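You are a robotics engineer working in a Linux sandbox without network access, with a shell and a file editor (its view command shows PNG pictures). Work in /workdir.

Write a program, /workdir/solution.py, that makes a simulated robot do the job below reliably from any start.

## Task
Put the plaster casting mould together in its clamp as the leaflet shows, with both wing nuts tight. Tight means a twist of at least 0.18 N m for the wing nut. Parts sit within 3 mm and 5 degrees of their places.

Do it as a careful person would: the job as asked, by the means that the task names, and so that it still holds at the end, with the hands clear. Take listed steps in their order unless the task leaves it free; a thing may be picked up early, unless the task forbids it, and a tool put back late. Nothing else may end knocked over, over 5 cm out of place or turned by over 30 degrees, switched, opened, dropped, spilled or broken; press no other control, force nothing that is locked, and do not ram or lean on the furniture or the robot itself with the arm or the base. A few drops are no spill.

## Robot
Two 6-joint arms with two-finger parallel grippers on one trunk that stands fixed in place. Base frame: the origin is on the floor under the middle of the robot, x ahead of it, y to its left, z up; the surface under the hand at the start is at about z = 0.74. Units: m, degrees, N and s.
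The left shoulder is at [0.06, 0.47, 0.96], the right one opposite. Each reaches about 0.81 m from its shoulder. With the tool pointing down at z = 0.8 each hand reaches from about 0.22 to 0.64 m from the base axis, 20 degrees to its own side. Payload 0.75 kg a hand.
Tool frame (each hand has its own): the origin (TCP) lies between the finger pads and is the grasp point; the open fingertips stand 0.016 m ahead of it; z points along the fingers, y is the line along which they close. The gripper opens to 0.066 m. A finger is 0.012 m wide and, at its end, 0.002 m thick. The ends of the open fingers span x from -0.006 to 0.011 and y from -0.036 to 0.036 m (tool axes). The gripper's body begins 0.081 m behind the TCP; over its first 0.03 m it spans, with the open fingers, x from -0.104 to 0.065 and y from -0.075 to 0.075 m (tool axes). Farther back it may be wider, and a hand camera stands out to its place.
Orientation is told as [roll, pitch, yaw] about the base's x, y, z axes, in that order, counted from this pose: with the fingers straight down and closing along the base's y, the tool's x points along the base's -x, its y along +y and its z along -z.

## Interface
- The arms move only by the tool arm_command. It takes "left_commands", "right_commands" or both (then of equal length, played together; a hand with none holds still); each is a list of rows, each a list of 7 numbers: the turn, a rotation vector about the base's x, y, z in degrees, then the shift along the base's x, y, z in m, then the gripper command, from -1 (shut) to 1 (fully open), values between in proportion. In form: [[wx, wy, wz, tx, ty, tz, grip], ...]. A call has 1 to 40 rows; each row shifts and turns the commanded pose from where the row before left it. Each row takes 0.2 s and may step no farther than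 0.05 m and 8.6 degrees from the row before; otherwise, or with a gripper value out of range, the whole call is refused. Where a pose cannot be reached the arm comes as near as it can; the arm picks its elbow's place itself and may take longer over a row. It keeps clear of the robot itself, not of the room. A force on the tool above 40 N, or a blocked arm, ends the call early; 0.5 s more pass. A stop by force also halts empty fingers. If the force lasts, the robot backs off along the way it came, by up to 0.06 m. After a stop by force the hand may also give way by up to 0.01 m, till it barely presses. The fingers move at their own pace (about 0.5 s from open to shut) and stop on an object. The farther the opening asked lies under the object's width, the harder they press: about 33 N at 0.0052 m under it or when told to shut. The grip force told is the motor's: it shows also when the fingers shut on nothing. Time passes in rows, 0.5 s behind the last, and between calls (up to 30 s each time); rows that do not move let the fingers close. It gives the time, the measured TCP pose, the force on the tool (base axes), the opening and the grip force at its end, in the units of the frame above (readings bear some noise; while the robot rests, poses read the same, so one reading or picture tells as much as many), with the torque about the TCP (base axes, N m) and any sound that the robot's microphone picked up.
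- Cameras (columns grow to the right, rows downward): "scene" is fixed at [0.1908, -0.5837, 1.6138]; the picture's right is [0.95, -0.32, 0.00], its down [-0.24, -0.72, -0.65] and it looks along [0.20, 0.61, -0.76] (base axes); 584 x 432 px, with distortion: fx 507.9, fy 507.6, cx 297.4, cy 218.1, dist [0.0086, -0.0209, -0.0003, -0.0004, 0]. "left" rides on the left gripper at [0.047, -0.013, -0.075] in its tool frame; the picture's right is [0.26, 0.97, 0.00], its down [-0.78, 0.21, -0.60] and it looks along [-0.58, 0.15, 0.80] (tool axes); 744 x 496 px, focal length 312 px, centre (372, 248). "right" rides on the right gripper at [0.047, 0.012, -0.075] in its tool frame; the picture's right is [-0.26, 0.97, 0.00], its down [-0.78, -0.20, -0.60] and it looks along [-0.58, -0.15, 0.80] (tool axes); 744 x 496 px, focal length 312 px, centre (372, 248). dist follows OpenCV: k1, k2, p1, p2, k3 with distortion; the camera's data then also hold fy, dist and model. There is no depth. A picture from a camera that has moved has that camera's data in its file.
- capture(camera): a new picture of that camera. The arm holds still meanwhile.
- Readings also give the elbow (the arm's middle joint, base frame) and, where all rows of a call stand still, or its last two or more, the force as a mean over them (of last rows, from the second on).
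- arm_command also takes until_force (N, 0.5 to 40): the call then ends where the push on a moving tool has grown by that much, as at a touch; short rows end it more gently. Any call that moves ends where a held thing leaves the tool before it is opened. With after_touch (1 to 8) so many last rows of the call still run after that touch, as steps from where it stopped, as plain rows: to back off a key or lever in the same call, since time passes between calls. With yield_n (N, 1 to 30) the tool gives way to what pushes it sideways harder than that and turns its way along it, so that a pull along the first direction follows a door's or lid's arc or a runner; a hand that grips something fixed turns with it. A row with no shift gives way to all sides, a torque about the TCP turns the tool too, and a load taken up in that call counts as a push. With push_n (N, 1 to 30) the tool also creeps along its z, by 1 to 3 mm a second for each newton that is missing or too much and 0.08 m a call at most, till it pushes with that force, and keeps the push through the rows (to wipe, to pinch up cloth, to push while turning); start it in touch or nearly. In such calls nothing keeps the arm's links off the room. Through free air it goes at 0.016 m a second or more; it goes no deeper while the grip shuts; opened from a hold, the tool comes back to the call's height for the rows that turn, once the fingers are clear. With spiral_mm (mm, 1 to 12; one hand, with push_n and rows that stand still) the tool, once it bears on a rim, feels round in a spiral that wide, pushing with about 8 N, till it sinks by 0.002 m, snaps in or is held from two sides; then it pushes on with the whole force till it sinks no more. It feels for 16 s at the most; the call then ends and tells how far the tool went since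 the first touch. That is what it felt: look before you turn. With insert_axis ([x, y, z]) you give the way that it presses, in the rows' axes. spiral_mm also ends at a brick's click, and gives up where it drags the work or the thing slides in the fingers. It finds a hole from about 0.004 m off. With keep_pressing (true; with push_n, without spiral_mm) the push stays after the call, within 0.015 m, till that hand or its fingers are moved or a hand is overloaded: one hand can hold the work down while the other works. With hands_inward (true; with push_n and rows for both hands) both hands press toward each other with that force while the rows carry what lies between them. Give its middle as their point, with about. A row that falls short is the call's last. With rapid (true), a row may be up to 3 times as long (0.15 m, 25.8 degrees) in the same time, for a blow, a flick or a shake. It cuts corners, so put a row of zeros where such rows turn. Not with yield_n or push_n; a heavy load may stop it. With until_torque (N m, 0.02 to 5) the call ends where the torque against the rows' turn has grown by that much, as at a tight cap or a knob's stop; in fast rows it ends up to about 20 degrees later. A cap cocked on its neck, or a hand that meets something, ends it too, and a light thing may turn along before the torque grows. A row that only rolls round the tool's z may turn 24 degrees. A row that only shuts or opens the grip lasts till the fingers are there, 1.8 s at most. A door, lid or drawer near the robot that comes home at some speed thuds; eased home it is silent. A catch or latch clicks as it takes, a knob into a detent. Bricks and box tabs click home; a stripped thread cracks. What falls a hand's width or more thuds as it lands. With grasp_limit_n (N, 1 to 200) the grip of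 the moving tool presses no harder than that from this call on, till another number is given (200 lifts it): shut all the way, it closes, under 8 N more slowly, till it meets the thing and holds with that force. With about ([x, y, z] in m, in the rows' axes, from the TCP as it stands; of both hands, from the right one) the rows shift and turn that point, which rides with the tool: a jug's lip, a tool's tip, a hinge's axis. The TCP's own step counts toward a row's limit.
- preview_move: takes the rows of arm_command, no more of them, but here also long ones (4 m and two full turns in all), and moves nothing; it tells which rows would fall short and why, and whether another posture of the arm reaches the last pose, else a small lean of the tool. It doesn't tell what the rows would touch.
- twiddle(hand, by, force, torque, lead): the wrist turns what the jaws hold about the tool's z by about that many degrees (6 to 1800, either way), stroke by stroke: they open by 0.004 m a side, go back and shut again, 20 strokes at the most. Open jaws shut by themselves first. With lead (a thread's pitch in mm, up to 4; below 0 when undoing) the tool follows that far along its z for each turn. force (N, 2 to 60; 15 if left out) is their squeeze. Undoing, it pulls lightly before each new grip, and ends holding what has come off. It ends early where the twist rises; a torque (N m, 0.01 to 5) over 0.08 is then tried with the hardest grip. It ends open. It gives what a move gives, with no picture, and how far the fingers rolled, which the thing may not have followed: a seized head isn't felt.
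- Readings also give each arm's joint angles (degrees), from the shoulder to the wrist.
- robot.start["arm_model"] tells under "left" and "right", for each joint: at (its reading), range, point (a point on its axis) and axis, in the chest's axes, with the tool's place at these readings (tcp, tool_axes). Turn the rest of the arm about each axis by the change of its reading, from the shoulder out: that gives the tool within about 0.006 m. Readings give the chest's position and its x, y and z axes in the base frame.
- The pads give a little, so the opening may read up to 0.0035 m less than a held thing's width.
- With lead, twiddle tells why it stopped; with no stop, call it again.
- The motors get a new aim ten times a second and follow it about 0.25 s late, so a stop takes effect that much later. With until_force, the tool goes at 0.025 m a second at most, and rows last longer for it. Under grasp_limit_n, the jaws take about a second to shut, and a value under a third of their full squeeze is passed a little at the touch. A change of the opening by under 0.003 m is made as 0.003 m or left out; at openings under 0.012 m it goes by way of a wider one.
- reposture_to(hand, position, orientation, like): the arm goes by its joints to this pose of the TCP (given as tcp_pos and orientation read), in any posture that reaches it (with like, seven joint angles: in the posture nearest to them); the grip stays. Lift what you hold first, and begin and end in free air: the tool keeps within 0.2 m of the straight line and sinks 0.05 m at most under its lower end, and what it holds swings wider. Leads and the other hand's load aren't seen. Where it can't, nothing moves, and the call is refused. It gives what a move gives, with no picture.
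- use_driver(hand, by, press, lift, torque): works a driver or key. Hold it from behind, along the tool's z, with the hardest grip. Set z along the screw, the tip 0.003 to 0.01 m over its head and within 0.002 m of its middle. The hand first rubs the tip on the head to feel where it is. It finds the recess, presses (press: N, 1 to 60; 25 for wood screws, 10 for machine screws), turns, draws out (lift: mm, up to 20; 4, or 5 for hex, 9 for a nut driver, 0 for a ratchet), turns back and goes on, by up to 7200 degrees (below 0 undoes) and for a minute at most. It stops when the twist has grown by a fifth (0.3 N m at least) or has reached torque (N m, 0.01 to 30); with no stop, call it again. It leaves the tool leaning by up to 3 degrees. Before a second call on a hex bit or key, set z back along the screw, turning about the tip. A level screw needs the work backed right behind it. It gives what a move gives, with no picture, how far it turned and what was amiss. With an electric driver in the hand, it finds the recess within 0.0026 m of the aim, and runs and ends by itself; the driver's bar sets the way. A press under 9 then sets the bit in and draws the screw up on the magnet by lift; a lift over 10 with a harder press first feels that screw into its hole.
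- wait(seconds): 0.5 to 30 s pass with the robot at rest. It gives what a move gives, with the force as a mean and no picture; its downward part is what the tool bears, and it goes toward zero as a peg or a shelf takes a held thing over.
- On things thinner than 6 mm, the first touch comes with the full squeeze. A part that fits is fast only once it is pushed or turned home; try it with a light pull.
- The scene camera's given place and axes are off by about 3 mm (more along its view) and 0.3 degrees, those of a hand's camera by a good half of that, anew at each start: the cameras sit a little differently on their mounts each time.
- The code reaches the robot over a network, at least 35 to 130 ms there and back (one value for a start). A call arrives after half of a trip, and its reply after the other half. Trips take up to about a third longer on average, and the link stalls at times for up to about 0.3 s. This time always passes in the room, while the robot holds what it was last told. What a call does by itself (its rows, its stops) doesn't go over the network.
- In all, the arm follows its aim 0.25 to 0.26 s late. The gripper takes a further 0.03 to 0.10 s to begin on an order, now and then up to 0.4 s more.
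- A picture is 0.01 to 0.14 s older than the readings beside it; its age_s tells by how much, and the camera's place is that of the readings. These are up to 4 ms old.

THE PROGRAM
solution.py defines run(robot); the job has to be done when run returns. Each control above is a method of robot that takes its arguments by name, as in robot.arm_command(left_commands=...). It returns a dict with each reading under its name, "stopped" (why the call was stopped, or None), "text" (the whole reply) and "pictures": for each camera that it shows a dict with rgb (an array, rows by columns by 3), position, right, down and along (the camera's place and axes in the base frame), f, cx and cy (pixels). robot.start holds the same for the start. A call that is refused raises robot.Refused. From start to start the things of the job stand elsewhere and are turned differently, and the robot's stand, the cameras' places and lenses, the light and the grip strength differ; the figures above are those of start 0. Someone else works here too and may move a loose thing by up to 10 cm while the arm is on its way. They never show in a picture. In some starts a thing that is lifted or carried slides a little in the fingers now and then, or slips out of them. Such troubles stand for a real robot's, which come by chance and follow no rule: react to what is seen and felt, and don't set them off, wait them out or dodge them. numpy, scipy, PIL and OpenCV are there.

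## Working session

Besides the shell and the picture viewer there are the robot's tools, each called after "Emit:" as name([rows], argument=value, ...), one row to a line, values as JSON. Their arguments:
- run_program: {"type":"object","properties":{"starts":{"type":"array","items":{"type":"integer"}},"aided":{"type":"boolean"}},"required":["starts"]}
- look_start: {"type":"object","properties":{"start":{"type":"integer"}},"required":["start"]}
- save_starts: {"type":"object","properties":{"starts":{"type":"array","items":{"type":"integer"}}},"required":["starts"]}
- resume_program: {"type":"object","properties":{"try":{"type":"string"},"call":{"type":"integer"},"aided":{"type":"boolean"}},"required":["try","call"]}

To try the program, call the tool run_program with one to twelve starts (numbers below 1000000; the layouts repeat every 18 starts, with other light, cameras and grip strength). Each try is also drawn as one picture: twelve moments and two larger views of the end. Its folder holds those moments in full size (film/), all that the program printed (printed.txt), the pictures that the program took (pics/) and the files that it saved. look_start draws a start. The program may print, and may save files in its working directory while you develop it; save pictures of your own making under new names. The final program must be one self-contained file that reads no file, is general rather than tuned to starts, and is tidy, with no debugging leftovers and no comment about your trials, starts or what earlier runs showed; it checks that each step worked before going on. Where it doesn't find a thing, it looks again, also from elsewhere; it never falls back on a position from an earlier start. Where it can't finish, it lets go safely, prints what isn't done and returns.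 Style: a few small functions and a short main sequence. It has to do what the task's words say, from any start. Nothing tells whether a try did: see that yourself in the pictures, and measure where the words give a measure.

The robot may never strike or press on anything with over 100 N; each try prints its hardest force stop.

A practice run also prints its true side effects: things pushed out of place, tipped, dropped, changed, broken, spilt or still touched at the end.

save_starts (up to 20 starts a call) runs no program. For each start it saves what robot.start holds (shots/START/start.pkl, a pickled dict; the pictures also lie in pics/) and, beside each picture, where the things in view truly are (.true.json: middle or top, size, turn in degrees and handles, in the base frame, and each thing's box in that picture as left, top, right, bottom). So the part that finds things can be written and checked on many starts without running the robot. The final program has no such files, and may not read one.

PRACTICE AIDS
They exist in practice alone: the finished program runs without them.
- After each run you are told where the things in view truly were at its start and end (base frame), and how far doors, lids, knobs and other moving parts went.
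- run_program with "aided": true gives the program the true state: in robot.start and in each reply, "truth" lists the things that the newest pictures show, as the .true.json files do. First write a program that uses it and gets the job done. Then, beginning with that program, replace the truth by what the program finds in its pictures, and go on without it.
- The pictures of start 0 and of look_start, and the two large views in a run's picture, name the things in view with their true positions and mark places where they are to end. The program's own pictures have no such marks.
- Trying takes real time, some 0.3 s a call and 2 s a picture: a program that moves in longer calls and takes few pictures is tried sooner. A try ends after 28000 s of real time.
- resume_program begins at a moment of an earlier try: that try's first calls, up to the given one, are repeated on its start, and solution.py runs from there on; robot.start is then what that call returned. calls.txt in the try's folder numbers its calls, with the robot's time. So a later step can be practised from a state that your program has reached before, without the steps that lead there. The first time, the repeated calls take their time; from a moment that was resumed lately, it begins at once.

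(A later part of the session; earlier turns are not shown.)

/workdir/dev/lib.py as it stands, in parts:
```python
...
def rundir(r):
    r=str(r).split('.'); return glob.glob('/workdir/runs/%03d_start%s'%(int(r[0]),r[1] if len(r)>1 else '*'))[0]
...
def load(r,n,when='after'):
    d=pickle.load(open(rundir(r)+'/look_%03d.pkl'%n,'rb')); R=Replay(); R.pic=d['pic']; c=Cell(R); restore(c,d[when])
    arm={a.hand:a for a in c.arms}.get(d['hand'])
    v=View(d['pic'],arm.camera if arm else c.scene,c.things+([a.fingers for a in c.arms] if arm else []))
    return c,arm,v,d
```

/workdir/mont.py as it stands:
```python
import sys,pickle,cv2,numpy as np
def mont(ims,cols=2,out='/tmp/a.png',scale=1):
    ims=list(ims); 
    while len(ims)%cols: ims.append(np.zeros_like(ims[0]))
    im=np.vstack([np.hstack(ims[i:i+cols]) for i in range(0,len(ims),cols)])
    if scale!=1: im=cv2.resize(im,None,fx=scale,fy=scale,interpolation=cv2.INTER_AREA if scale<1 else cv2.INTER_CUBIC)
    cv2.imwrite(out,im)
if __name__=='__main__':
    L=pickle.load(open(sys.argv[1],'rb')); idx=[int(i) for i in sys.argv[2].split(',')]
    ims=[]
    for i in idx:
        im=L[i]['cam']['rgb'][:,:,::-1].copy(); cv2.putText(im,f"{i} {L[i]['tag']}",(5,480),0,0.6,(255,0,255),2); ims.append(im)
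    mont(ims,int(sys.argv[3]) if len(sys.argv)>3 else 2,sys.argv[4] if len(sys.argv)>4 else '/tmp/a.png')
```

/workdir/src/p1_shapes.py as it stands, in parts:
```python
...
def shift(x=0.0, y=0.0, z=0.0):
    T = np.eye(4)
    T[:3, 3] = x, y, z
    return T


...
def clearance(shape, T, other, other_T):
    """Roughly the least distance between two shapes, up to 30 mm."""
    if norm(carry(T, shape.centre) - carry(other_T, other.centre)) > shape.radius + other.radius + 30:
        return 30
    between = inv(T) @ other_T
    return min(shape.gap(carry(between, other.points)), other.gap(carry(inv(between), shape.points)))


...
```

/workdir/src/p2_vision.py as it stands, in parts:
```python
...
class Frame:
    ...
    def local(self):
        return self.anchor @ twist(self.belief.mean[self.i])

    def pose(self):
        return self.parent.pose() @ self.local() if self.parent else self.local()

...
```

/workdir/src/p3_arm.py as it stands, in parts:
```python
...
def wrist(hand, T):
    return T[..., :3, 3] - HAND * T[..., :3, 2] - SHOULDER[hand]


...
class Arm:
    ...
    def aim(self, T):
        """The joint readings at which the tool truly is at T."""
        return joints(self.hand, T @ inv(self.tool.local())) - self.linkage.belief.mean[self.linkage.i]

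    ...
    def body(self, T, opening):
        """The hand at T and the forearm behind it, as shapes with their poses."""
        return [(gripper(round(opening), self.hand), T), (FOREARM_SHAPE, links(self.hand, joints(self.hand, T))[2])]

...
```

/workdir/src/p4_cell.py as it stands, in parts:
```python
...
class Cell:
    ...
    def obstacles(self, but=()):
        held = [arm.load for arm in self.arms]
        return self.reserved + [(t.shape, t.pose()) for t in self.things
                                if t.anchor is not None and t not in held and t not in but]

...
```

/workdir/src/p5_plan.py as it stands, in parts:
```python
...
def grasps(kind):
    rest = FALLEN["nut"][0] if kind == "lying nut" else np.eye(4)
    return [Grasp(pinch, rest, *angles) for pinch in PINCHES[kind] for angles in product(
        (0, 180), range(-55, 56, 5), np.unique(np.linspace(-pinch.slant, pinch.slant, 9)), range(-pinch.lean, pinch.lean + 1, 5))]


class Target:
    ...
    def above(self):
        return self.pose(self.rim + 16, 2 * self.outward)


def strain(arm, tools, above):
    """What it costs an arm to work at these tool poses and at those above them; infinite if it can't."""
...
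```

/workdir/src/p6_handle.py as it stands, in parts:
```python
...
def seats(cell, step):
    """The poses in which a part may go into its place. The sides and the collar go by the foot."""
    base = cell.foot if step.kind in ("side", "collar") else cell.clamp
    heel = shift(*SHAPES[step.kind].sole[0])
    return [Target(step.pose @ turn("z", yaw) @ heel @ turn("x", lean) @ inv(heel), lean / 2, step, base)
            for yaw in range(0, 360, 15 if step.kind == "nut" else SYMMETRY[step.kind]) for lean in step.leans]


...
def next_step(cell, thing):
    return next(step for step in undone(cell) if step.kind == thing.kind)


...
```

```bash
cd /workdir/dev; cat sim2.py sim3.py e25.py; cat ev.py lg.sh ed.py lib.py
```

```text
from lib import *
K0=np.array([85,280,220,35,90,10.])*1000; F0=np.array([.3,2,1,.1,.1,.02])*1000   # N mm
def posture(r,d,lean,side=0):
    p=np.array([60+r,-470,22.]); T=None; best=1e9
    for fl in (90,270):
        X=shift(*p)@turn('z',d+180)@turn('x',side)@turn('y',lean*SG)@turn('z',fl)@DOWN@shift(*-TIP); q=joints('right',X)
        if abs(q[5])<best: best,T=abs(q[5]),X
    q=joints('right',T); F=links('right',q); tip=carry(T,TIP)
    J=np.array([np.cross(f[:3,'xyz'.index(a)],tip-f[:3,3]) for f,a in zip(F,JOINT_AXES)]).T
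    R=turn('z',d)[:3,:3]; W=np.array([f[:3,'xyz'.index(a)] for f,a in zip(F,JOINT_AXES)]).T
    return R.T@J, np.linalg.pinv(np.vstack([R.T@J,W]))[:,:3]     # rows: ahead, lateral, up
SG=-1
class Sim:
    def __init__(s,post,rs,u0=5,ridge=False,mu=(.55,.8),uerr=1.3):
        s.J=np.array([p[0] for p in post]); s.Ji=np.array([p[1] for p in post]); n=s.n=len(post); U=lambda a,b,*k:rs.uniform(a,b,(n,*k))
        s.K=K0*U(.85,1.15,6); s.B=s.K*U(.08,.16,1)*U(.8,1.2,6); s.f=F0*U(.7,1.4,6); s.mf=U(*mu); s.mt=U(*mu); s.m=U(.11,.2); s.kf=U(3,8)
        s.ridge=ridge
        if ridge: a=np.radians(5.1); R=np.array([[np.cos(a),-np.sin(a)],[np.sin(a),np.cos(a)]]); s.e=R@[0,29.2]; s.e2=R@[-70,29.2]; s.com=R@[-33,17.7]; s.low=np.array([[0,0],[-70.3,0],s.e]); s.up=85
        else: s.e=np.array([0,22.8]); s.e2=np.array([-70,13.8]); s.com=np.array([-33,11.5]); s.low=np.array([[0,0],[-70,0],[0,29.2]]); s.up=90
        s.t=unit(s.e2-s.e); s.nrm=np.array([s.t[1],-s.t[0]]); s.u0=u0
        s.x=np.tile(s.com,(n,1)).astype(float); s.v=np.zeros((n,2)); s.a=np.zeros(n); s.w=np.zeros(n)
        s.p0=s.e+s.t*u0+[0,4]+np.c_[rs.normal(0,uerr,n),rs.normal(0,.7,n)]
        s.q=np.zeros((n,6)); s.c=s.f/s.K*U(-1,1,6); s.c[:,1]=s.f[:,1]/s.K[:,1]*U(-1,1); s.sag=np.zeros((n,6))
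        s.st=np.zeros((n,3)); s.sf=np.zeros((n,2)); s.sl=np.zeros(n); s.fmax=np.zeros(n); s.F=np.zeros((n,3)); s.vmax=np.zeros(n); s.on=np.ones(n,bool); s.done=np.zeros(n,bool); s.wend=np.zeros(n)
    def tip(s): return np.einsum('nij,nj->ni',s.J,s.q)
    def give(s,F): return np.einsum('nij,ni->nj',s.J,F)/K0
    def move(s,d): return np.einsum('nij,nj->ni',s.Ji,d)
    def go(s,c,T=.2,rest=.55,dt=4e-4):
        c0=s.c.copy(); I=s.m*(70**2+25**2)/12/1000; m=s.m/1000
        for k in range(int((T+rest)/dt)):
            s.c=c0+(c-c0)*min(1,k*dt/T)
            co,si=np.cos(s.a),np.sin(s.a); rot=lambda p:np.stack([co*p[0]+si*p[1],-si*p[0]+co*p[1]],1)   # clockwise
            F=np.c_[0*co,-9.81*s.m]; M=np.zeros(s.n)
            for i,p in enumerate(s.low):
                r=rot(p-s.com); vx,vz=s.v[:,0]+s.w*r[:,1],s.v[:,1]-s.w*r[:,0]; pen=-(s.x[:,1]+r[:,1])
                N=np.maximum(0,(pen>0)*(30*pen-.06*vz)); s.st[:,i]=np.clip(s.st[:,i]-15*vx*dt,-s.mt*N,s.mt*N); fx=np.clip(s.st[:,i]-.03*vx,-s.mt*N,s.mt*N)
                F[:,0]+=fx; F[:,1]+=N; M+=fx*r[:,1]-N*r[:,0]
            tip=s.tip(); tv=(tip-s.last)/dt if k else 0*tip; s.last=tip; t,nn,e=rot(s.t),rot(s.nrm),s.x+rot(s.e-s.com); G=np.zeros((s.n,3)); Ns=0
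            for i,o in enumerate(((1.6,-.4),(-1.6,.3))):
                p=s.p0+tip[:,[0,2]]+o; u=((p-e)*t).sum(1); pen=-((p-e)*nn).sum(1); r=p-s.x
                rel=tv[:,[0,2]]-s.v-np.stack([s.w*r[:,1],-s.w*r[:,0]],1); N=(pen>0)*(pen<9)*(u>0)*s.on*np.maximum(0,s.kf*pen-.01*(rel*nn).sum(1))
                s.sf[:,i]=np.clip(s.sf[:,i]+s.kf*(rel*t).sum(1)*dt,-s.mf*N,s.mf*N); f=s.sf[:,i,None]*t-N[:,None]*nn
                F+=f; M+=f[:,0]*r[:,1]-f[:,1]*r[:,0]; G[:,0]-=f[:,0]; G[:,2]-=f[:,1]; Ns=Ns+N
            s.u=u; s.on&=u>-.3
            s.sl=np.clip(s.sl+3*tv[:,1]*dt,-.8*Ns,.8*Ns); G[:,1]=-s.sl; s.F=-G; s.fmax=np.maximum(s.fmax,norm(G,axis=1))
            tq=s.K*(s.c-s.q)+np.einsum('nij,ni->nj',s.J,G); s.q+=dt*(tq-np.clip(tq,-s.f,s.f))/s.B
            s.v+=dt*F/m[:,None]; s.w+=dt*M/I; s.x+=dt*s.v; s.a+=dt*s.w; hit=s.a>np.radians(s.up-3); s.wend=np.where(hit&~s.done,s.w,s.wend); s.done|=hit; s.v[s.done]=0; s.w[s.done]=0; s.on&=~s.done; s.vmax=np.maximum(s.vmax,norm(s.v,axis=1))
    def theta(s): return np.degrees(s.a)
FR=np.radians(FRICTION)
if __name__=='__main__':
    np.set_printoptions(precision=2)
    for r,d,l in ((320,210,2),(320,210,22),(450,90,15),(450,0,12),(520,180,25)):
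        J,_=posture(r,d,l); print(r,d,l,(J/K0@J.T).ravel())
    rs=np.random.default_rng(0); V=lambda x,z,n:np.c_[x+np.zeros(n),np.zeros(n),z+np.zeros(n)]
    for lean,u0 in ((2,5),(22,6)):
      for fwd,dn in ((16,9),(32,10)):
        s=Sim([posture(320,210,lean)]*10,rs,u0); n=s.n; hd=lambda d:np.sign(d)*FR
        d=s.move(V(0,-4,n))+s.give(V(0,-7,n)); s.go(s.c+d+2*hd(d)*[0,1,0,0,0,0]*.7); print('Fv',-s.F[:,2].round())
        s.go(s.c+s.give(V(6,0,n))); s.go(s.c+s.move(V(fwd,-dn,n))); print(lean,fwd,s.theta().round(),s.u.round(),s.fmax.round())
from sim2 import *
rs=np.random.default_rng(1); POST=[]; INFO=[]
while len(POST)<300:
    r,d,l,sd=rs.uniform(320,640),rs.uniform(0,360),rs.choice([12,22,22,32]),rs.choice([-20,-10,0,0,10,20])
    X=shift(60+r,-470,22)@turn('z',d+180)@turn('x',sd)@turn('y',-l)@turn('z',90)@DOWN@shift(*-TIP); q=joints('right',X)
    if norm(wrist('right',X))<590 and ((q>LIMITS[0])&(q<LIMITS[1]))[:5].all(): POST.append(posture(r,d,l,sd)); INFO.append((r,d,l))
INFO=np.array(INFO); D=np.abs((INFO[:,1]+180)%360-180)
def V(x,z): x,z=np.broadcast_arrays(x,z); return np.c_[x+np.zeros(len(POST)),np.zeros(len(POST)),z+np.zeros(len(POST))]
def report(s,name,k=None):
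    ok=s.done|(s.theta()>(62 if s.ridge else 74)); g=[D<45,(D>=45)&(D<135),D>=135]
    print(name,'ok out/tan/in',[round(ok[m].mean(),2) for m in g],'off %.2f stuck %.2f'%((~ok&~s.on).mean(),(~ok&s.on&(s.theta()<20)).mean()),'fmax',np.percentile(s.fmax,[50,90,100]).round(),'v',np.percentile(s.vmax,[90,100]).round(),'w',np.percentile(s.wend,[50,95]).round(),'' if k is None else 'calls %.1f'%k.mean(),flush=True)
def policy(Fv=8,u0=5,df=1.3,dx=1.,kap=1.,F0=12,ridge=False,mu=(.55,.8),steps=18,stop=10,first=3,prog=1.5):
    s=Sim(POST,np.random.default_rng(2),u0,ridge,mu); n=s.n; H=29 if ridge else 23.3; a0=np.arctan2(u0+2.6*ridge,H)
    head=np.sign(s.c); 
    def follow(d,T=.2,act=None):
        nonlocal head
        act=np.ones(n,bool) if act is None else act
        h=np.where((np.abs(d)>np.radians(.08))&act[:,None],np.sign(d),head); c=s.c+act[:,None]*d+FR*(h-head); head=h; s.go(c,T,.45)
    follow(s.move(V(0,-4))+s.give(V(0,-Fv)),.4); t0=s.tip(); last=t0; k=np.zeros(n); 
    def F(th): al=np.maximum(a0-1.2*th+.25,-.4); return F0*V(np.sin(al),-np.cos(al))
    th0=np.zeros(n)
    for i in range(steps):
        t=s.tip(); g=t-t0; act=(-g[:,2]<stop)
        if not (act&~s.done&s.on).any(): break
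        k+=act; th=np.clip(np.hypot(g[:,0],g[:,2])/H,0,1.3); tan=V(np.cos(th-a0),-np.sin(th-a0)); moved=(th-th0)*H
        d=kap*(s.move((t-last)*[1,0,1])+s.give(F(th)-F(th0)))+s.give(tan*(df*(moved<prog)+first*(i==0))[:,None])+s.move(dx*tan)
        follow(d,act=act); last=t; th0=th
    return s,k
if __name__=='__main__':
    for a in sys.argv[1:]:
        s,k=eval('policy(%s)'%a); report(s,a,k)
STIFF=np.array([85,280,220,35,90,10.])
def tr_side(th):
    m=th.middle(); x=min([x for x in DBG['truth'] if 'side' in x['name']],key=lambda x:norm(np.array(x['centre'][:2])*1000-m[:2]))
    return (np.array(x['centre'])*1000-[0,0,740]).round().tolist(), x['yaw'], x['tilt']
def topple(c,th):
    P=th.pose(); y0,y1=12,52; a=c.arms[1]
    tool=lambda y,z,o: P@shift(0,y,z)@turn('z',90+o[0])@turn('x',o[1])@turn('y',o[2])@DOWN@shift(*-TIP)
    o=min(product((0,180),range(-30,31,10),range(-30,31,10)),key=lambda o:sum(strain(a,tool(y,62,o),tool(y,100,o)) for y in (y0,y1))+abs(o[1])+abs(o[2]))
    a.opening=0.; c.travel(a,tool(y0,100,o)); a.slide(tool(y0,62,o),tool(y1,64,o),tool(y1,120,o)); a.grip(66)
    th.put(P@shift(y=44.8)@FALLEN['side'][0],flat(6,4,FALLEN['side'][0])); c.look_at(a,th.middle(),240,0,10)
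def give(a,force):
    slope=lever(carry(a.tool.pose(),TIP))@a.linkage.sway()[:,a.linkage.i]   # mm per degree
    return slope.T@force/1000*np.degrees(1)**2/STIFF
ANGLES = np.array(list(product(range(-30, 31, 10), range(12, 56, 10), (0, 180))))
ATTITUDES = np.array([turn("x", lean) @ turn("y", -tilt) @ turn("z", flip+90) @ DOWN @ shift(*-TIP) for lean, tilt, flip in ANGLES])

def flick(c,th,name):
    b=raising(c,th,th.pose()); a=b.arm
    if not a: raise Trouble('no stroke')
    tool=inv(th.pose())@b.tool; a.opening=0
    close_in(c,a,th,inv(th.pose())@shift(z=HOVER)@b.tool); P=th.pose(); T=P@tool; ahead=-unit(P[:3,2]*[1,1,0]); up=np.array([0,0,1.])
    tip=lambda: (lambda t:np.array([-t[2],44.8-t[1]]))(carry(inv(P)@a.tool.pose(),TIP))
    Fv,mode,path=name; back=P[2,1]<0
    a.follow([a.aim(T)+give(a,-Fv*up)],0.1); t0=tip(); k=0
    if mode=='cl':
        for k in range(12):
            a.follow([a.linkage.q+give(a,(1.3+2*(k==0))*ahead)],0.3)
            if tip()[0]-t0[0]>3: break
    else: a.follow([a.linkage.q+give(a,mode*ahead)],0.1)
    t1=tip(); now=a.tool.pose(); f=np.array(a.reply['right_contact_force'])
    a.follow([a.aim(shift(*(fwd*ahead-down*up))@now) for fwd,down,_ in path],[p[2] for p in path]); t2=tip(); c.capture(None); mid=tr_side(th)[2]
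    a.send(a.rows(a.aim(shift(*(12*ahead+[0,0,12]))@a.tool.pose()),0.3)); back_off(a); a.synchronise(); a.opening=66
    th.lose(); c.look_at(a,th.middle()+20*ahead,240,0,10,seek=['side']); c.find([th])
    say('RESULT',name,'back' if back else 'ridge','dir %.0f'%((bearing(ahead)-bearing(P[:3,3]-SHOULDER[a.hand]))%360),'r %.0f'%norm((P[:3,3]-SHOULDER[a.hand])[:2]),'lean %.0f'%np.degrees(np.arcsin(-T[:3,2]@ahead)),t0,k,t1,'F %.0f %.0f'%(-f@ahead,f[2]),t2,mid,'->',tr_side(th)[2], 'LOST' if th.lost else 'UP' if not tipped(th.pose()) else 'same' if (th.pose()[2,1]<0)==back else 'OVER')
def knock(c,th,rs,forward):
    spots=[Target(shift(x,y)@turn('z',yaw)@shift(*-th.shape.centre[:2]),rs.uniform(0,6)) for x in (370,420,470,520,570) for y in (-330,-260,-200,-140,-80) for yaw in range(0,360,30)]
    obs=c.obstacles(but=[th]); s_=-1 if forward else 1
    spots=[s for s in spots if all(clearance(th.shape,s.local@shift(0,s_*y,0),*b)>=15 for b in obs for y in (-30,0,45,90))]
    for k in range(5):
        m=best_move(c,th,[spots[i] for i in rs.permutation(len(spots))[:2]])
        if m.cost<40: carry_out(c,m); break
    if th.lost or tipped(th.pose()): return
    P=th.pose(); y0,y1=(62,2) if forward else (12,52); a=c.arms[1]
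    tool=lambda y,z,o: P@shift(0,y,z)@turn('z',90+o[0])@turn('x',o[1])@turn('y',o[2])@DOWN@shift(*-TIP)
    o=min(product((0,180),range(-30,31,10),range(-30,31,10)),key=lambda o:sum(strain(a,tool(y,62,o),tool(y,100,o)) for y in (y0,y1))+abs(o[1])+abs(o[2]))
    c.park(but=a); a.opening=0.; c.travel(a,tool(y0,100,o)); a.slide(tool(y0,62,o),tool(y1,64 if not forward else 58,o),tool(y1,120,o)); a.grip(66)
    th.lose(); c.find([th])

def stroke(cell, side, point, heading, way):
    tools = shift(*point) @ turn("z", heading) @ ATTITUDES
    ends = [tools, shift(*way[-1][0]) @ tools]
    table = np.array([sum(take_costs(arm, T, np.eye(4)) for T in ends) / 2 for arm in cell.arms])
    table += np.square((ANGLES[:, :2] - [0, 22]) / 12).sum(1)
    for a, k in cheapest(table, lambda a, k: all(fits(cell, cell.arms[a], side, T[k], 0) for T in ends)):
        return Stroke(table[a, k], cell.arms[a], tools[k], way)
    return Stroke()
def raising_way(b): return [(25,-8,1)]
def knock2(c,th,rs,forward):
    spots=[Target(shift(x,y)@turn('z',yaw)@shift(*-th.shape.centre[:2]),rs.uniform(0,6)) for x in (370,420,470,520,570) for y in (-400,-330,-260,-200,-140) for yaw in range(0,360,30)]
    obs=c.obstacles(but=[th]); s_=-1 if forward else 1; c.margin=3
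    lie=(shift(y=15.6)@turn('x',85)@shift(y=-15.6)) if forward else shift(y=44.8)@turn('x',-90)@shift(y=-44.8)
    spots=[spots[i] for i in rs.permutation(len(spots))[:60]]
    spots=[s for s in spots if all(clearance(th.shape,s.local@shift(0,s_*y,0),*b)>=15 for b in obs for y in (-30,0,45,90)) and raising(c,th,s.local@lie).cost<12]
    for k in range(len(spots)):
        m=best_move(c,th,spots[k:k+1])
        if m.cost<20: carry_out(c,m); break
    if th.lost or tipped(th.pose()): return
    P=th.pose(); y0,y1=(62,2) if forward else (12,52); a=c.arms[1]
    tool=lambda y,z,o: P@shift(0,y,z)@turn('z',90+o[0])@turn('x',o[1])@turn('y',o[2])@DOWN@shift(*-TIP)
    o=min(product((0,180),range(-30,31,10),range(-30,31,10)),key=lambda o:sum(strain(a,tool(y,62,o),tool(y,100,o)) for y in (y0,y1))+abs(o[1])+abs(o[2]))
    c.park(but=a); a.opening=0.; c.travel(a,tool(y0,100,o)); a.slide(tool(y0,62,o),tool(y1,64 if not forward else 58,o),tool(y1,120,o)); a.grip(66)
    th.put(P@lie,flat(6,4,lie)); c.look_at(a,th.middle(),240,0,10); c.find([th])
def run(robot):
    c=start_cell(robot,'/workdir/runs/038_start22/mark_615.pkl',615)
    for a in c.arms:
        a.read(robot.start); a.command=a.linkage.q; a.in_step=False
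    a=c.arms[1]; c.margin=3; rs=np.random.default_rng(5); n=0
    th=next(t for t in c.things if t.kind=='side' and tipped(t.pose()))
    c.look_at(a,th.middle(),260,0,10); c.find([th])
    for name in [(7,6,[(16,10,1)]),(7,5,[(16,9,1),(20,15,1)]),(7,4,[(20,14,0.12)]),(7,4,[(18,13,1)])]*6:
      try:
        if th.lost: break
        if not tipped(th.pose()): n+=1; knock2(c,th,rs,n%4==0)
        c.margin=3
        if tipped(th.pose()): flick(c,th,name)
      except Trouble as e: print('Trouble',e); a.opening=66; c.find([th])
    mark('end'); print(' '*2500)
import sys,glob,re
# compact events per run: ev.py RUN[.START]
r=sys.argv[1].split('.')
for d in sorted(glob.glob('/workdir/runs/%03d_start%s'%(int(r[0]),r[1] if len(r)>1 else '*'))):
    try: L=open(d+'/printed.txt').read().split('\n')
    except OSError: continue
    out=[]; hs=[]; rel=0; last=''
    for l in L:
        m=re.match(r'\[(\d+) (\d+)s\] +(.*)',l)
        if not m:
            if l.strip(): out.append('\n  !! '+l.strip()[:150]+'\n ')
            continue
        t=re.sub(r'\s+',' ',m[3]).replace('[ ','[').replace(' ]',']')
        if t.startswith('look'): last=t.split()[1]
        elif t.startswith('PICK'): p=t.split(); hs=[]; out.append('| %s#%s %s %s %s'%(m[1],last,p[1],p[2][0],'/'.join(x for x in p[3:7] if x not in('s0','l0'))))
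        elif t.startswith('held'):
            o=re.search(r'off \[(.*?)\]',t)
            if o: hs.append('%.0f'%float(o[1].split()[2]))
        elif t.startswith('PLACED'): out.append('(%s)%s'%(','.join(hs[2:]),' UNSEATED'*('UNSEATED' in t))); hs=[]
        elif t.startswith('PLACE'): out.append('*' if 'spot' in t else ''); hs=[]
        elif t.startswith('STOPPED') and 'left the tool' not in t: out.append('[%s STOP %s]'%(m[1],re.sub(r'STOPPED stopped in row \d+ |; the comm.*|the |\(.*?\)','',t)[:60]))
        elif t.startswith('TEXT'): out.append('[%s %s]'%(m[1],t[5:70]))
        elif t.startswith('SPANNER'): p=t.split(); out.append('| %s %s-nut %s t%s g%s:'%(m[1],p[1][0],p[4][0],p[6],p[8]))
        elif t.startswith('REL'): out.append(t.split()[4][:-1])
        elif t.startswith('MARK surv'): out.append('survey %s'%m[1])
        elif t.startswith('real'): out.append(t)
    print('==',d.split('/')[-1],' '.join(x for x in out if x))
#!/bin/bash
# lg.sh RUN.START from to [exclude regex]
d=$(printf '/workdir/runs/%03d_start%s' ${1%.*} ${1#*.})
awk -F'[][ ]' -v a=$2 -v b=$3 '/^\[/{n=$2} n>=a && n<=b' $d/printed.txt | sed 's/sc \(0...\)[0-9]*/sc \1/; s/  */ /g; s/jump.*//; s/\[ /[/g; s/ le[0-9][0-9]*//; s/^\[\([0-9]*\) [0-9]*s\]/\1/' | cut -c1-170 | grep -vE "${4:-MARK}"
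def sub(p,*pairs):
    p='/workdir/'+p; s=open(p).read()
    for a,b in pairs:
        assert s.count(a)==1,(p,a,s.count(a)); s=s.replace(a,b)
    open(p,'w').write(s)
def cut(p,a,b,new):
    p='/workdir/'+p; s=open(p).read(); i=s.index(a); j=s.index(b,i) if b else len(s); open(p,'w').write(s[:i]+new+s[j:])
import sys,os,glob,pickle,json,time
os.environ.setdefault('OMP_NUM_THREADS','1'); os.environ.setdefault('OPENBLAS_NUM_THREADS','1')
for f in sorted(glob.glob('/workdir/src/p*.py')): exec(compile(open(f).read(),f,'exec'))
np.set_printoptions(linewidth=200,suppress=True,precision=2)
sys.path.insert(0,'/workdir')
from mont import mont
def draw(view,z=1,things=None):
    im=cv2.resize(np.ascontiguousarray(view.rgb[:,:,::-1]).astype(np.uint8),None,fx=z,fy=z,interpolation=cv2.INTER_CUBIC)
    for t in things or view.known():
        o=Outline(view,t,2000); off,sure=o.match(1.5)
        for p,a,b in zip(o.pixels,off,sure): cv2.circle(im,tuple(((p+.5)*z-.5).round().astype(int)),1 if z>1 else 0,(255,0,0) if abs(a)<1.5 and b>.15 else (0,0,255),-1)
    return im
def truths(s):
    out={}
    for f in sorted(glob.glob(f'/workdir/shots/{s}/pics/*.true.json')):
        for x in json.load(open(f))['things']: out[(x['name'],tuple(x['centre']))]=x
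    return [(x['name'].split()[-1],x['centre'][0]*1000,x['centre'][1]*1000,x['yaw']) for x in out.values()]
exec(compile(open('/workdir/dev/tail.py').read(),'tail.py','exec'))
if not os.environ.get("LOUD"): say=lambda *a:0
def rundir(r):
    r=str(r).split('.'); return glob.glob('/workdir/runs/%03d_start%s'%(int(r[0]),r[1] if len(r)>1 else '*'))[0]
class Replay:
    Refused=KeyError
    def __init__(s): s.start=pickle.load(open('/workdir/shots/0/start.pkl','rb')); s.pic=None
    def capture(s,camera): return {'pictures':{camera:s.pic}}
def load(r,n,when='after'):
    d=pickle.load(open(rundir(r)+'/look_%03d.pkl'%n,'rb')); R=Replay(); R.pic=d['pic']; c=Cell(R); restore(c,d[when])
    arm={a.hand:a for a in c.arms}.get(d['hand'])
    v=View(d['pic'],arm.camera if arm else c.scene,c.things+([a.fingers for a in c.arms] if arm else []))
    return c,arm,v,d
```

```bash
cd /workdir/dev; which gcc cc g++ clang; python -c "import numba" ; grep -l push_n e*.py; ./lg.sh 44.66 200 330 "MARK|look|settle" | head -40
```

```text
e18.py
e19.py
e4.py
201 held w 15.6 sc 0.84 [-21. -41. 67.1 4.5 -23.9 -0.9] err [-9.9 -0.3 1.4]
201 PICK side right t25 s0 l5 w16 w 15.6 in hand [-0.2 0.5 -0.9 0. 1.2 -2. ] score 0.85
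201 PLACE side spot [346.1 -165.1 0. 0. 0. 60. ] cost 6.1
203 held w 15.1 sc 0.78 [-16.4 -41.9 64. 6.7 -19.9 -0.8] off [-1.6 -2.9 19.8] rot [-4.7 0.4 0.1] err [-8.4 -0.1 4.7]
206 held w 15.1 sc 0.68 [-15.6 -41.2 64.6 5.9 -19.5 -0.6] off [-2.8 -0.4 8.8] rot [-0.2 0.8 -0.1] err [-8.3 -1.2 4.8]
211 PLACED side off [2. 5.9 -0. -0. 0. -1.4] score 0.97 
211 PLAN side at [316.3 -144.7 35. ] right t25 s0 l5 w16 cost 7.9 seat margin 3 14.0s
220 held w 15.1 sc 0.71 [-19.3 -39.4 68.6 3.3 -22.1 -0.8] err [-8.6 -0.4 1.8]
220 PICK side right t25 s0 l5 w16 w 15.1 in hand [-0.7 0.5 -0.8 -1.2 3. -2.1] score 0.72
220 PLACE side spot [485. -380.2 0. 0. 0. 0. ] cost 6.1
223 held w 15.1 sc 0.70 [-23. -38.2 70.9 1.4 -24.4 -1.4] off [2.3 1.6 11.5] rot [2.1 -2.2 0. ] err [-9. -1.7 -0.5]
225 held w 15.1 sc 0.70 [-23.4 -38. 70.9 1.2 -24.8 -1.5] off [-1.9 0.5 6.5] rot [0.6 -0.2 0.7] err [-9. -1.9 -1.5]
230 PLACED side off [2.4 0.3 -0. -0. 0. 0.1] score 0.98 
230 PLAN side at [487.4 -349.7 35. ] right t25 s0 l5 w16 cost 7.9 seat margin 3 13.0s
241 held w 15.1 sc 0.72 [-23. -37.9 71.5 1. -24.4 -1.1] err [-9.8 -1.6 -1.4]
241 PICK side right t25 s0 l5 w16 w 15.1 in hand [-1.2 -0.8 1.4 -3.3 0.6 -2.9] score 0.72
241 PLACE side spot [485. -380.2 0. 0. 0. 0. ] cost 6.1
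243 held w 15.1 sc 0.67 [-23.6 -37.7 71.4 0.9 -24.9 -1.2] off [2.9 0.7 17.2] rot [0.4 -0.9 -0.3] err [-9.7 -1.6 -1.8]
245 held w 15.1 sc 0.69 [-23.7 -37.6 71.3 0.8 -25.1 -1.2] off [0.4 -0.1 12.7] rot [-0. -0.5 -0.2] err [-9.8 -1.1 -2.3]
250 PLACED side off [1.6 0.4 -0. 0. -0. -0.1] score 0.98 
250 PLAN side at [486.7 -349.6 35. ] right t25 s0 l5 w16 cost 7.9 seat margin 3 12.9s
259 held w 15.1 sc 0.71 [-22.8 -38.3 71.1 1.5 -24.4 -1.6] err [-10.4 -1.7 -0.8]
259 PICK side right t25 s0 l5 w16 w 15.1 in hand [-0.7 -0.7 1.4 -2.7 0.7 -3.3] score 0.71
259 PLACE side spot [485. -380.2 0. 0. 0. 0. ] cost 6.1
261 held w 15.1 sc 0.72 [-23.4 -38. 71.1 1.3 -24.9 -1.8] off [2.2 2.3 17.1] rot [0.6 -0.9 0.2] err [-9.4 -1.1 -1.9]
263 held w 15.1 sc 0.70 [-23.6 -37.9 71.1 1.2 -25.1 -1.8] off [-0.9 0.4 12.2] rot [0.1 -0.2 -0.2] err [-10. -1.6 -1.8]
268 PLACED side off [1.2 -0. 0. -0. 0. -0.1] score 0.98 
268 PLAN side at [486.2 -350. 35. ] right t25 s0 l5 w16 cost 7.9 seat margin 3 12.1s
277 held w 15.3 sc 0.81 [-21.5 -38.1 69.9 1.2 -23.2 -1. ] err [-10.9 -1.7 -1.7]
277 PICK side right t25 s0 l5 w16 w 15.3 in hand [-1.2 -0.7 -0.4 -3.2 1.8 -2.7] score 0.81
277 PLACE side spot [485. -380.2 0. 0. 0. 0. ] cost 6.1
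279 held w 15.3 sc 0.84 [-21.8 -37.8 70. 1. -23.5 -1. ] off [3. 2.5 18.5] rot [0.7 -0.9 -0.1] err [-10.6 -1. -1.5]
282 held w 15.3 sc 0.80 [-22.2 -37.5 70. 0.8 -23.9 -1.1] off [-0.1 -0.1 8.1] rot [0.2 -0.6 -0.2] err [-10.5 -1.3 -1.9]
288 PLACED side off [1.6 -0.2 -0. 0. -0. 0.2] score 1.00 
288 PLAN side at [486.5 -350.2 35. ] right t25 s0 l5 w16 cost 7.9 seat margin 3 9.1s
296 held w 15.1 sc 0.76 [-18.3 -39.4 68.3 3.2 -21.4 -0.4] err [-11.6 -1.1 1.9]
296 PICK side right t25 s0 l5 w16 w 15.1 in hand [-0.8 0.5 -1.5 -1.4 3.6 -1.7] score 0.77
296 PLACE side spot [485. -380.2 0. 0. 0. 0. ] cost 6.1
298 held w 15.1 sc 0.72 [-22. -38.3 70.7 1.5 -23.7 -1.1] off [4.5 3.3 15.3] rot [2.3 -2.3 0.1] err [-10.9 -1.1 -1.8]
300 held w 15.1 sc 0.68 [-22.7 -37.9 70.7 1.1 -24.3 -1.2] off [-0.8 0.7 10.6] rot [0.4 -1.2 0.1] err [-10.5 -1.6 -1.5]which: no gcc in (/usr/local/sbin:/usr/local/bin:/usr/sbin:/usr/bin:/sbin:/bin)
which: no cc in (/usr/local/sbin:/usr/local/bin:/usr/sbin:/usr/bin:/sbin:/bin)
which: no g++ in (/usr/local/sbin:/usr/local/bin:/usr/sbin:/usr/bin:/sbin:/bin)
which: no clang in (/usr/local/sbin:/usr/local/bin:/usr/sbin:/usr/bin:/sbin:/bin)
Traceback (most recent call last):
  File "<string>", line 1, in <module>
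    import numba
ModuleNotFoundError: No module named 'numba'
```

```bash
cd /workdir/dev; grep -n "^\[241 " ../runs/044_start66/printed.txt | cut -c1-120; cat > /tmp/x.py <<'E'
from lib import *
import re
n=[int(l.split()[3]) for l in open(rundir('44.66')+'/printed.txt') if l.startswith('[241 ') and ' look ' in l][0]
c,arm,v,d=load('44.66',n)
th=arm.load; st=next_step(c,th); print(st.name)
g=[g for g in grasps('side') if g.tilt==25 and g.lean==5 and g.slant==0]
for t in seats(c,st):
  for name,tool in [('real',inv(th.local()))]+[('plan',x.pose) for x in g]:
    T=t.pose()@tool; A=t.above()@tool
    print(name,arm.aim(T),norm(wrist(arm.hand,T)),norm(wrist(arm.hand,A)),strain(arm,T,A),min(clearance(*b,*o) for back in (5,45) for b in arm.body(T@shift(z=-back),28) for o in c.obstacles(but=[th])))
print(c.clamp.pose()[:3,3])
E
PYTHONPATH=.:$PYTHONPATH python /tmp/x.py; cat t7.py; grep -n push_n e18.py e19.py | cut -c1-250
```

```text
167:[241 712s] look 92 right le80 co? si100 si77 nu83 jump [-0.2 -0.6  0.9 -0.1  0.   0.1] 0.5s
168:[241 712s]   held w 15.1 sc 0.7237142324447632 [-23.  -37.9  71.5   1.  -24.4  -1.1] err [-9.8 -1.6 -1.4]
169:[241 712s] PICK side right t25 s0 l5 w16 w 15.1 in hand [-1.2 -0.8  1.4 -3.3  0.6 -2.9] score 0.72
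170:[241 712s] PLACE side spot [ 485.  -380.2    0.     0.     0.     0. ] cost 6.1
left side
real [ 35.5  64.3  26.5  14.9  71.7 127.9] 600.273005992468 611.3983672716637 inf 4.982407155904525
plan [ 34.7  59.2  38.6  18.5  62.4 122.4] 588.3828042867968 599.2930061580495 2.405265987867071 0.746951064782162
plan [ 45.5  71.7  15.7 -16.8 110.5 -44.5] 734.1738890812398 743.4013707205321 inf 15.721245948478124
plan [ 34.7  58.9  38.1  18.3  63.  122.6] 588.9191123845901 600.0029198107375 2.4968352030687475 3.9717086582654986
plan [ 45.5  71.3  15.7 -16.8 110.9 -44.6] 734.6037680002268 743.9737861918417 inf 15.959388066125179
[526.7 -50.1   0. ]
from lib import *
import os
OFF={'side':180,'bar':90,'nut':90}
if not os.path.exists('/tmp/fixed.pkl'):
    out={}
    for s in range(18):
        st=pickle.load(open(f'/workdir/shots/{s}/start.pkl','rb')); pic=st['pictures']['scene']; B=Belief()
        cam=Frame(B).put(camera_pose(pic),loose(3,.3)); things=[Thing(B,k) for k in ('clamp','leaflet')]; v=View(pic,cam,things)
        for t in things: search(v,[t])
        out[s]=[None if t.anchor is None else t.pose() for t in things]
    pickle.dump(out,open('/tmp/fixed.pkl','wb'))
FIX=pickle.load(open('/tmp/fixed.pkl','rb'))
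def virtual(s):
    c=Cell(Replay())
    for t,T in zip(c.things,FIX[s]):
        if T is not None: t.put(T,FIRM); t.lost=False
    for k,x,y,a in truths(s):
        t=next(t for t in c.things if t.kind==k and t.lost); t.put(shift(x,y)@turn('z',a+OFF.get(k,0))@shift(*-t.shape.centre[:2]),FIRM); t.lost=False
    return c
FIX[15][0]=shift(535,100); FIX[1][0]=shift(580,50)
def desc(g): return 't%d'%abs(g.tilt)+('/s%d'%g.slant if g.slant else '')+('/l%d'%g.lean if g.lean else '')+('/hub' if g.width in (18,10) else '')+('/hi' if g.at[2,3]>57.9 and g.cost-(g.tilt/30)**2-abs(g.slant)/4-abs(g.lean)/3>1 else '')
if __name__=='__main__':
  say=lambda *a:0
  for s in map(int,sys.argv[1:]):
    c=virtual(s); C=c.clamp.pose(); out=[]; t0=time.time()
    def carry_out(c,m):
        end=best_target(c,m.arm,m.thing,m.grasp.pose,m.grasp.width,m.targets)[1]; out.append('EARLY %s %s %.0f %s'%(m.thing.kind,m.arm.hand[0],m.cost,desc(m.grasp))); m.thing.put(end.pose(),FIRM)
    import lib; lib.carry_out=carry_out; fetch_early(c)
    for step in STEPS:
        for k in range(3):
            cand=[t for t in c.things if t.kind==step.kind and not t.seat]; places=seats(c,step)
            try: m=plan(c,cand,places)
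            except Trouble: t=cand[0]; out.append(t.kind.upper()+'-FAIL'+str(t.middle().round())); t.put(step.pose,FIRM,places[0].base).seat=step; break
            t=m.thing; end=best_target(c,m.arm,t,m.grasp.pose,m.grasp.width,m.targets)[1]
            out.append('%s%s %s %.0f %s'%(t.kind[0],'' if end.step else '*',m.arm.hand[0],m.cost,desc(m.grasp))+(' L%d'%(2*end.cost) if end.step and end.cost else '')+(' M%d'%c.margin if c.margin<5 else ''))
            if end.step: t.put(step.pose,FIRM,end.base).seat=step; break
            t.put(end.pose(),FIRM)
    print(s,C[:2,3].round(),' | '.join(out),'%.0fs'%(time.time()-t0),flush=True)
e18.py:28:                a.send(rows,push_n=push)
e19.py:24:        a.send(rows,push_n=push); c.capture(a); t1=tr_side(th); v=carry(inv(P)@a.tool.pose(),TIP)
```

```bash
cd /workdir/dev; cp -r ../src ../old/src_044; (python t7.py 0 1 2 3 4 5 6 7 8 > /tmp/t7a_old.txt &  python t7.py 9 10 11 12 13 14 15 16 17 > /tmp/t7b_old.txt; wait); cat /tmp/t7a_old.txt /tmp/t7b_old.txt; sed -n 1,40p e19.py | cut -c1-220
```

```text
0 [490.  -2.] f l 2 t20 | s r 4 t35 | s* r 4 t5 | s l 1 t15 | s* r 7 t25/l5 | s r 1 t15 | s* l 11 t20/l-20 | s l 1 t15 | c l 1 t15 | b l 2 t30 | n r 4 t35 | n r 1 t10 15s
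1 [580.  50.] f l 3 t30 | s l 11 t30/l-5 L12 | s* r 4 t5 | s l 1 t25 | s* r 10 t5 | s l 7 t40/l-5 | s* r 6 t20 | s l 2 t20 | c l 2 t30 | b l 6 t40 | n l 1 t20 | n r 3 t30 16s
2 [488.  -1.] f l 1 t20 | s r 4 t30 | s* r 4 t0 | s l 1 t15 | s r 2 t10 | s* l 6 t35 | s l 1 t15 | c l 1 t15 | b l 2 t30 | n* r 3 t0 | n l 0 t10 | n r 1 t15 10s
3 [537. -56.] f l 20 t55 | s r 5 t30/l-5 | s r 3 t35 | s r 1 t15 | s r 1 t15 | c l 4 t35 | b* l 14 t20/l-10/hub | b r 2 t30 | n r 3 t35 | n r 5 t25/hub 10s
4 [535. 252.] EARLY nut l 11 t40/l5 | f l 0 t5 | s l 1 t15 | s l 2 t15 | s* r 3 t5 | s l 0 t0 | s* r 4 t20 | s l 0 t5 | c l 0 t5 | b* l 11 t5/l-5/hub | b l 0 t5 | n l 0 t5 | n l 0 t5 9s
5 [487.   1.] f l 1 t15 | s r 4 t30 | s l 1 t15 | s r 1 t15 | s* r 6 t40 | s l 1 t15 | c l 2 t15 | b l 2 t25 | n* r 3 t5 | n l 0 t10 | n r 0 t10 7s
6 [482.  -4.] f l 1 t15 | s r 3 t30 | s r 4 t35 | s r 1 t10 | s* r 12 t55/s-10/l5 | s r 1 t10 | c l 1 t15 | b* l 13 t40/s16 | b l 2 t30 | n l 0 t10 | n r 0 t10 7s
7 [585.  92.] f l 2 t20 | s* r 11 t5 | s l 8 t30/l-5 L6 | s* r 4 t0 | s l 1 t20 | s l 4 t35 | s* r 4 t5 | s l 1 t20 | c l 1 t20 | b* l 12 t40/s-12 | b l 4 t35 | n l 1 t15 | n l 6 t40 22s
8 [525. -42.] f r 1 t15 | s r 4 t30/l5 | s r 3 t35 | s r 2 t15 | s* r 10 t25/l15 | s r 1 t15 | c l 3 t30 | b* l 5 t15 | b r 2 t30 | n r 3 t35 | n r 1 t10 5s
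9 [ 481. -101.] f r 0 t5 | s r 1 t15 | s r 1 t10 | s r 0 t5 | s r 1 t10 | c l 4 t35 | b l 7 t40 | n r 1 t20 | n r 0 t5 6s
10 [487. 106.] EARLY side l 7 t45 | EARLY nut l 9 t20/l-15 | f l 0 t0 | s l 1 t15 | s l 2 t0 | s* r 3 t5 | s l 0 t10 | s* r 4 t10 | s l 0 t5 | c l 0 t5 | b l 0 t5 | n l 0 t5 | n r 2 t25 11s
11 [487.   4.] EARLY side r 16 t55/s-20/hi | f l 1 t15 | s r 4 t30/l5 | s l 1 t15 | s r 1 t15 | s r 1 t15 | c l 1 t15 | b l 2 t25 | n* r 3 t5 | n l 0 t5 | n r 1 t10 8s
12 [541. -47.] f r 3 t35 | s r 6 t30/l5 L3 | s r 4 t35 | s r 2 t15 | s* r 10 t20/l-15 | s r 1 t15 | c l 4 t35 | b* l 5 t15 | b r 2 t30 | n l 1 t25 | n r 1 t10 11s
13 [485. 103.] f l 0 t0 | s l 1 t15 | s* r 3 t5 | s l 0 t5 | s* r 3 t0 | s l 0 t10 | s* r 6 t35 | s l 0 t5 | c l 0 t5 | b l 1 t25 | n* r 3 t5 | n l 0 t5 | n r 1 t25 12s
14 [497. 149.] f l 0 t5 | s* r 3 t5 | s l 0 t5 | s* r 3 t5 | s l 0 t5 | s* r 3 t15 | s l 0 t5 | s* l 15 t20/s10/l20 | s l 0 t5 | c l 0 t5 | b l 0 t5 | n l 0 t5 | n l 1 t10 14s
15 [535. 100.] EARLY side l 11 t55/s10 | f l 1 t10 | s l 2 t30 | s* r 3 t5 | s l 0 t5 | s* r 4 t5 | s l 1 t25 | s* r 3 t5 | s l 1 t15 | c l 0 t5 | b l 1 t20 | n l 4 t35/l-5 | n r 3 t30 10s
16 [489. 151.] f l 0 t5 | s l 0 t5 | s* r 3 t5 | s l 0 t5 | s* r 3 t5 | s l 0 t0 | s* r 7 t50 | s l 0 t5 | c l 0 t5 | b l 0 t5 | n* r 4 t20 | n l 0 t5 | n r 6 t35/hub 14s
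17 [538.  48.] f l 1 t20 | s l 6 t35/l5 | s* r 3 t0 | s l 1 t15 | s r 4 t35 | s* r 5 t25 | s l 1 t15 | c l 1 t15 | b l 2 t30 | n l 1 t25 | n r 2 t25 12s
def tr_side(th):
    m=th.middle(); x=min([x for x in DBG['truth'] if 'side' in x['name']],key=lambda x:norm(np.array(x['centre'][:2])*1000-m[:2]))
    return (np.array(x['centre'])*1000-[0,0,740]).round().tolist(), x['yaw'], x['tilt']
def topple(c,th):
    P=th.pose(); y0,y1=12,52; a=c.arms[1]
    tool=lambda y,z,o: P@shift(0,y,z)@turn('z',90+o[0])@turn('x',o[1])@turn('y',o[2])@DOWN@shift(*-TIP)
    o=min(product((0,180),range(-30,31,10),range(-30,31,10)),key=lambda o:sum(strain(a,tool(y,62,o),tool(y,100,o)) for y in (y0,y1))+abs(o[1])+abs(o[2]))
    a.opening=0.; c.travel(a,tool(y0,100,o)); a.slide(tool(y0,62,o),tool(y1,64,o),tool(y1,120,o)); a.grip(66)
    th.put(P@shift(y=44.8)@FALLEN['side'][0],flat(6,4,FALLEN['side'][0])); c.look_at(a,th.middle(),240,0,10)
def run(robot):
    c=start_cell(robot,'/workdir/runs/038_start22/mark_615.pkl',615)
    for a in c.arms:
        a.read(robot.start); a.command=a.linkage.q; a.in_step=False
    a=c.arms[1]; c.margin=3
    th=next(t for t in c.things if t.kind=='side' and tipped(t.pose()))
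    c.look_at(a,th.middle(),260,0,10); c.find([th])
    def go(point,heading,roll,tilt,opening,push,way,name):
        P=th.pose()
        T=min((shift(*carry(P,np.array(point)))@turn('z',heading)@turn('y',-tilt)@turn('z',roll+f)@DOWN@shift(*-TIP) for f in (0,180)),key=lambda T:strain(a,T,T))
        a.opening=opening; t0=tr_side(th)
        close_in(c,a,th,inv(P)@shift(z=3)@T); P=th.pose(); ahead=-unit(P[:3,2]*[1,1,0]); g=opening/33-1
        u=carry(inv(P)@a.tool.pose(),TIP)
        rows=[[0]*6+[g]]*10+[[0,0,0,*map(float,(f*ahead+[0,0,up])/1000),g] for f,up in way]+[[0]*6+[g]]
        a.send(rows,push_n=push); c.capture(a); t1=tr_side(th); v=carry(inv(P)@a.tool.pose(),TIP)
        a.slide(shift(z=60)@shift(*10*ahead)@a.tool.pose()); a.synchronise(); a.opening=66
        c.capture(a); t2=tr_side(th)
        say('RESULT',name,'tip',u,v,t0,t1[2],t2)
        if t2[2]<10: th.put(shift(*t2[0][:2])@turn('z',t2[1]+180)@shift(*-th.shape.centre[:2]),flat(5,3))
        else: th.put(shift(*(np.array(t2[0])-t0[0]))@P,flat(5,4,P))
        c.look_at(a,th.middle(),240,0,10); c.find([th])
    fast=[(45,-12)]
    V={'thin p5 s8':(90,5,5,[(4,0)]*2+fast),'thin p5 s0':(90,5,5,fast),'thin p3 s16':(90,5,3,[(4,0)]*4+fast),'wide p4 s16':(0,5,4,[(4,0)]*4+fast),
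       'thin p5 slow':(90,6,5,[(4,0)]*4+[(4,-2)]*5+[(1,-1)]*4),'thin p8 s12':(90,6,8,[(4,0)]*3+fast)}
    for rep in range(3):
      for name,(roll,u0,push,way) in V.items():
        try:
            if not tipped(th.pose()): topple(c,th); c.find([th])
            if th.pose()[2,1]>0: say('RIDGES')
            go([0,22.6,u0],bearing(th.pose()[:3,2]),roll,5,0,push,way,name)
        except Trouble as e: print('Trouble',e); a.opening=66; c.find([th])
```

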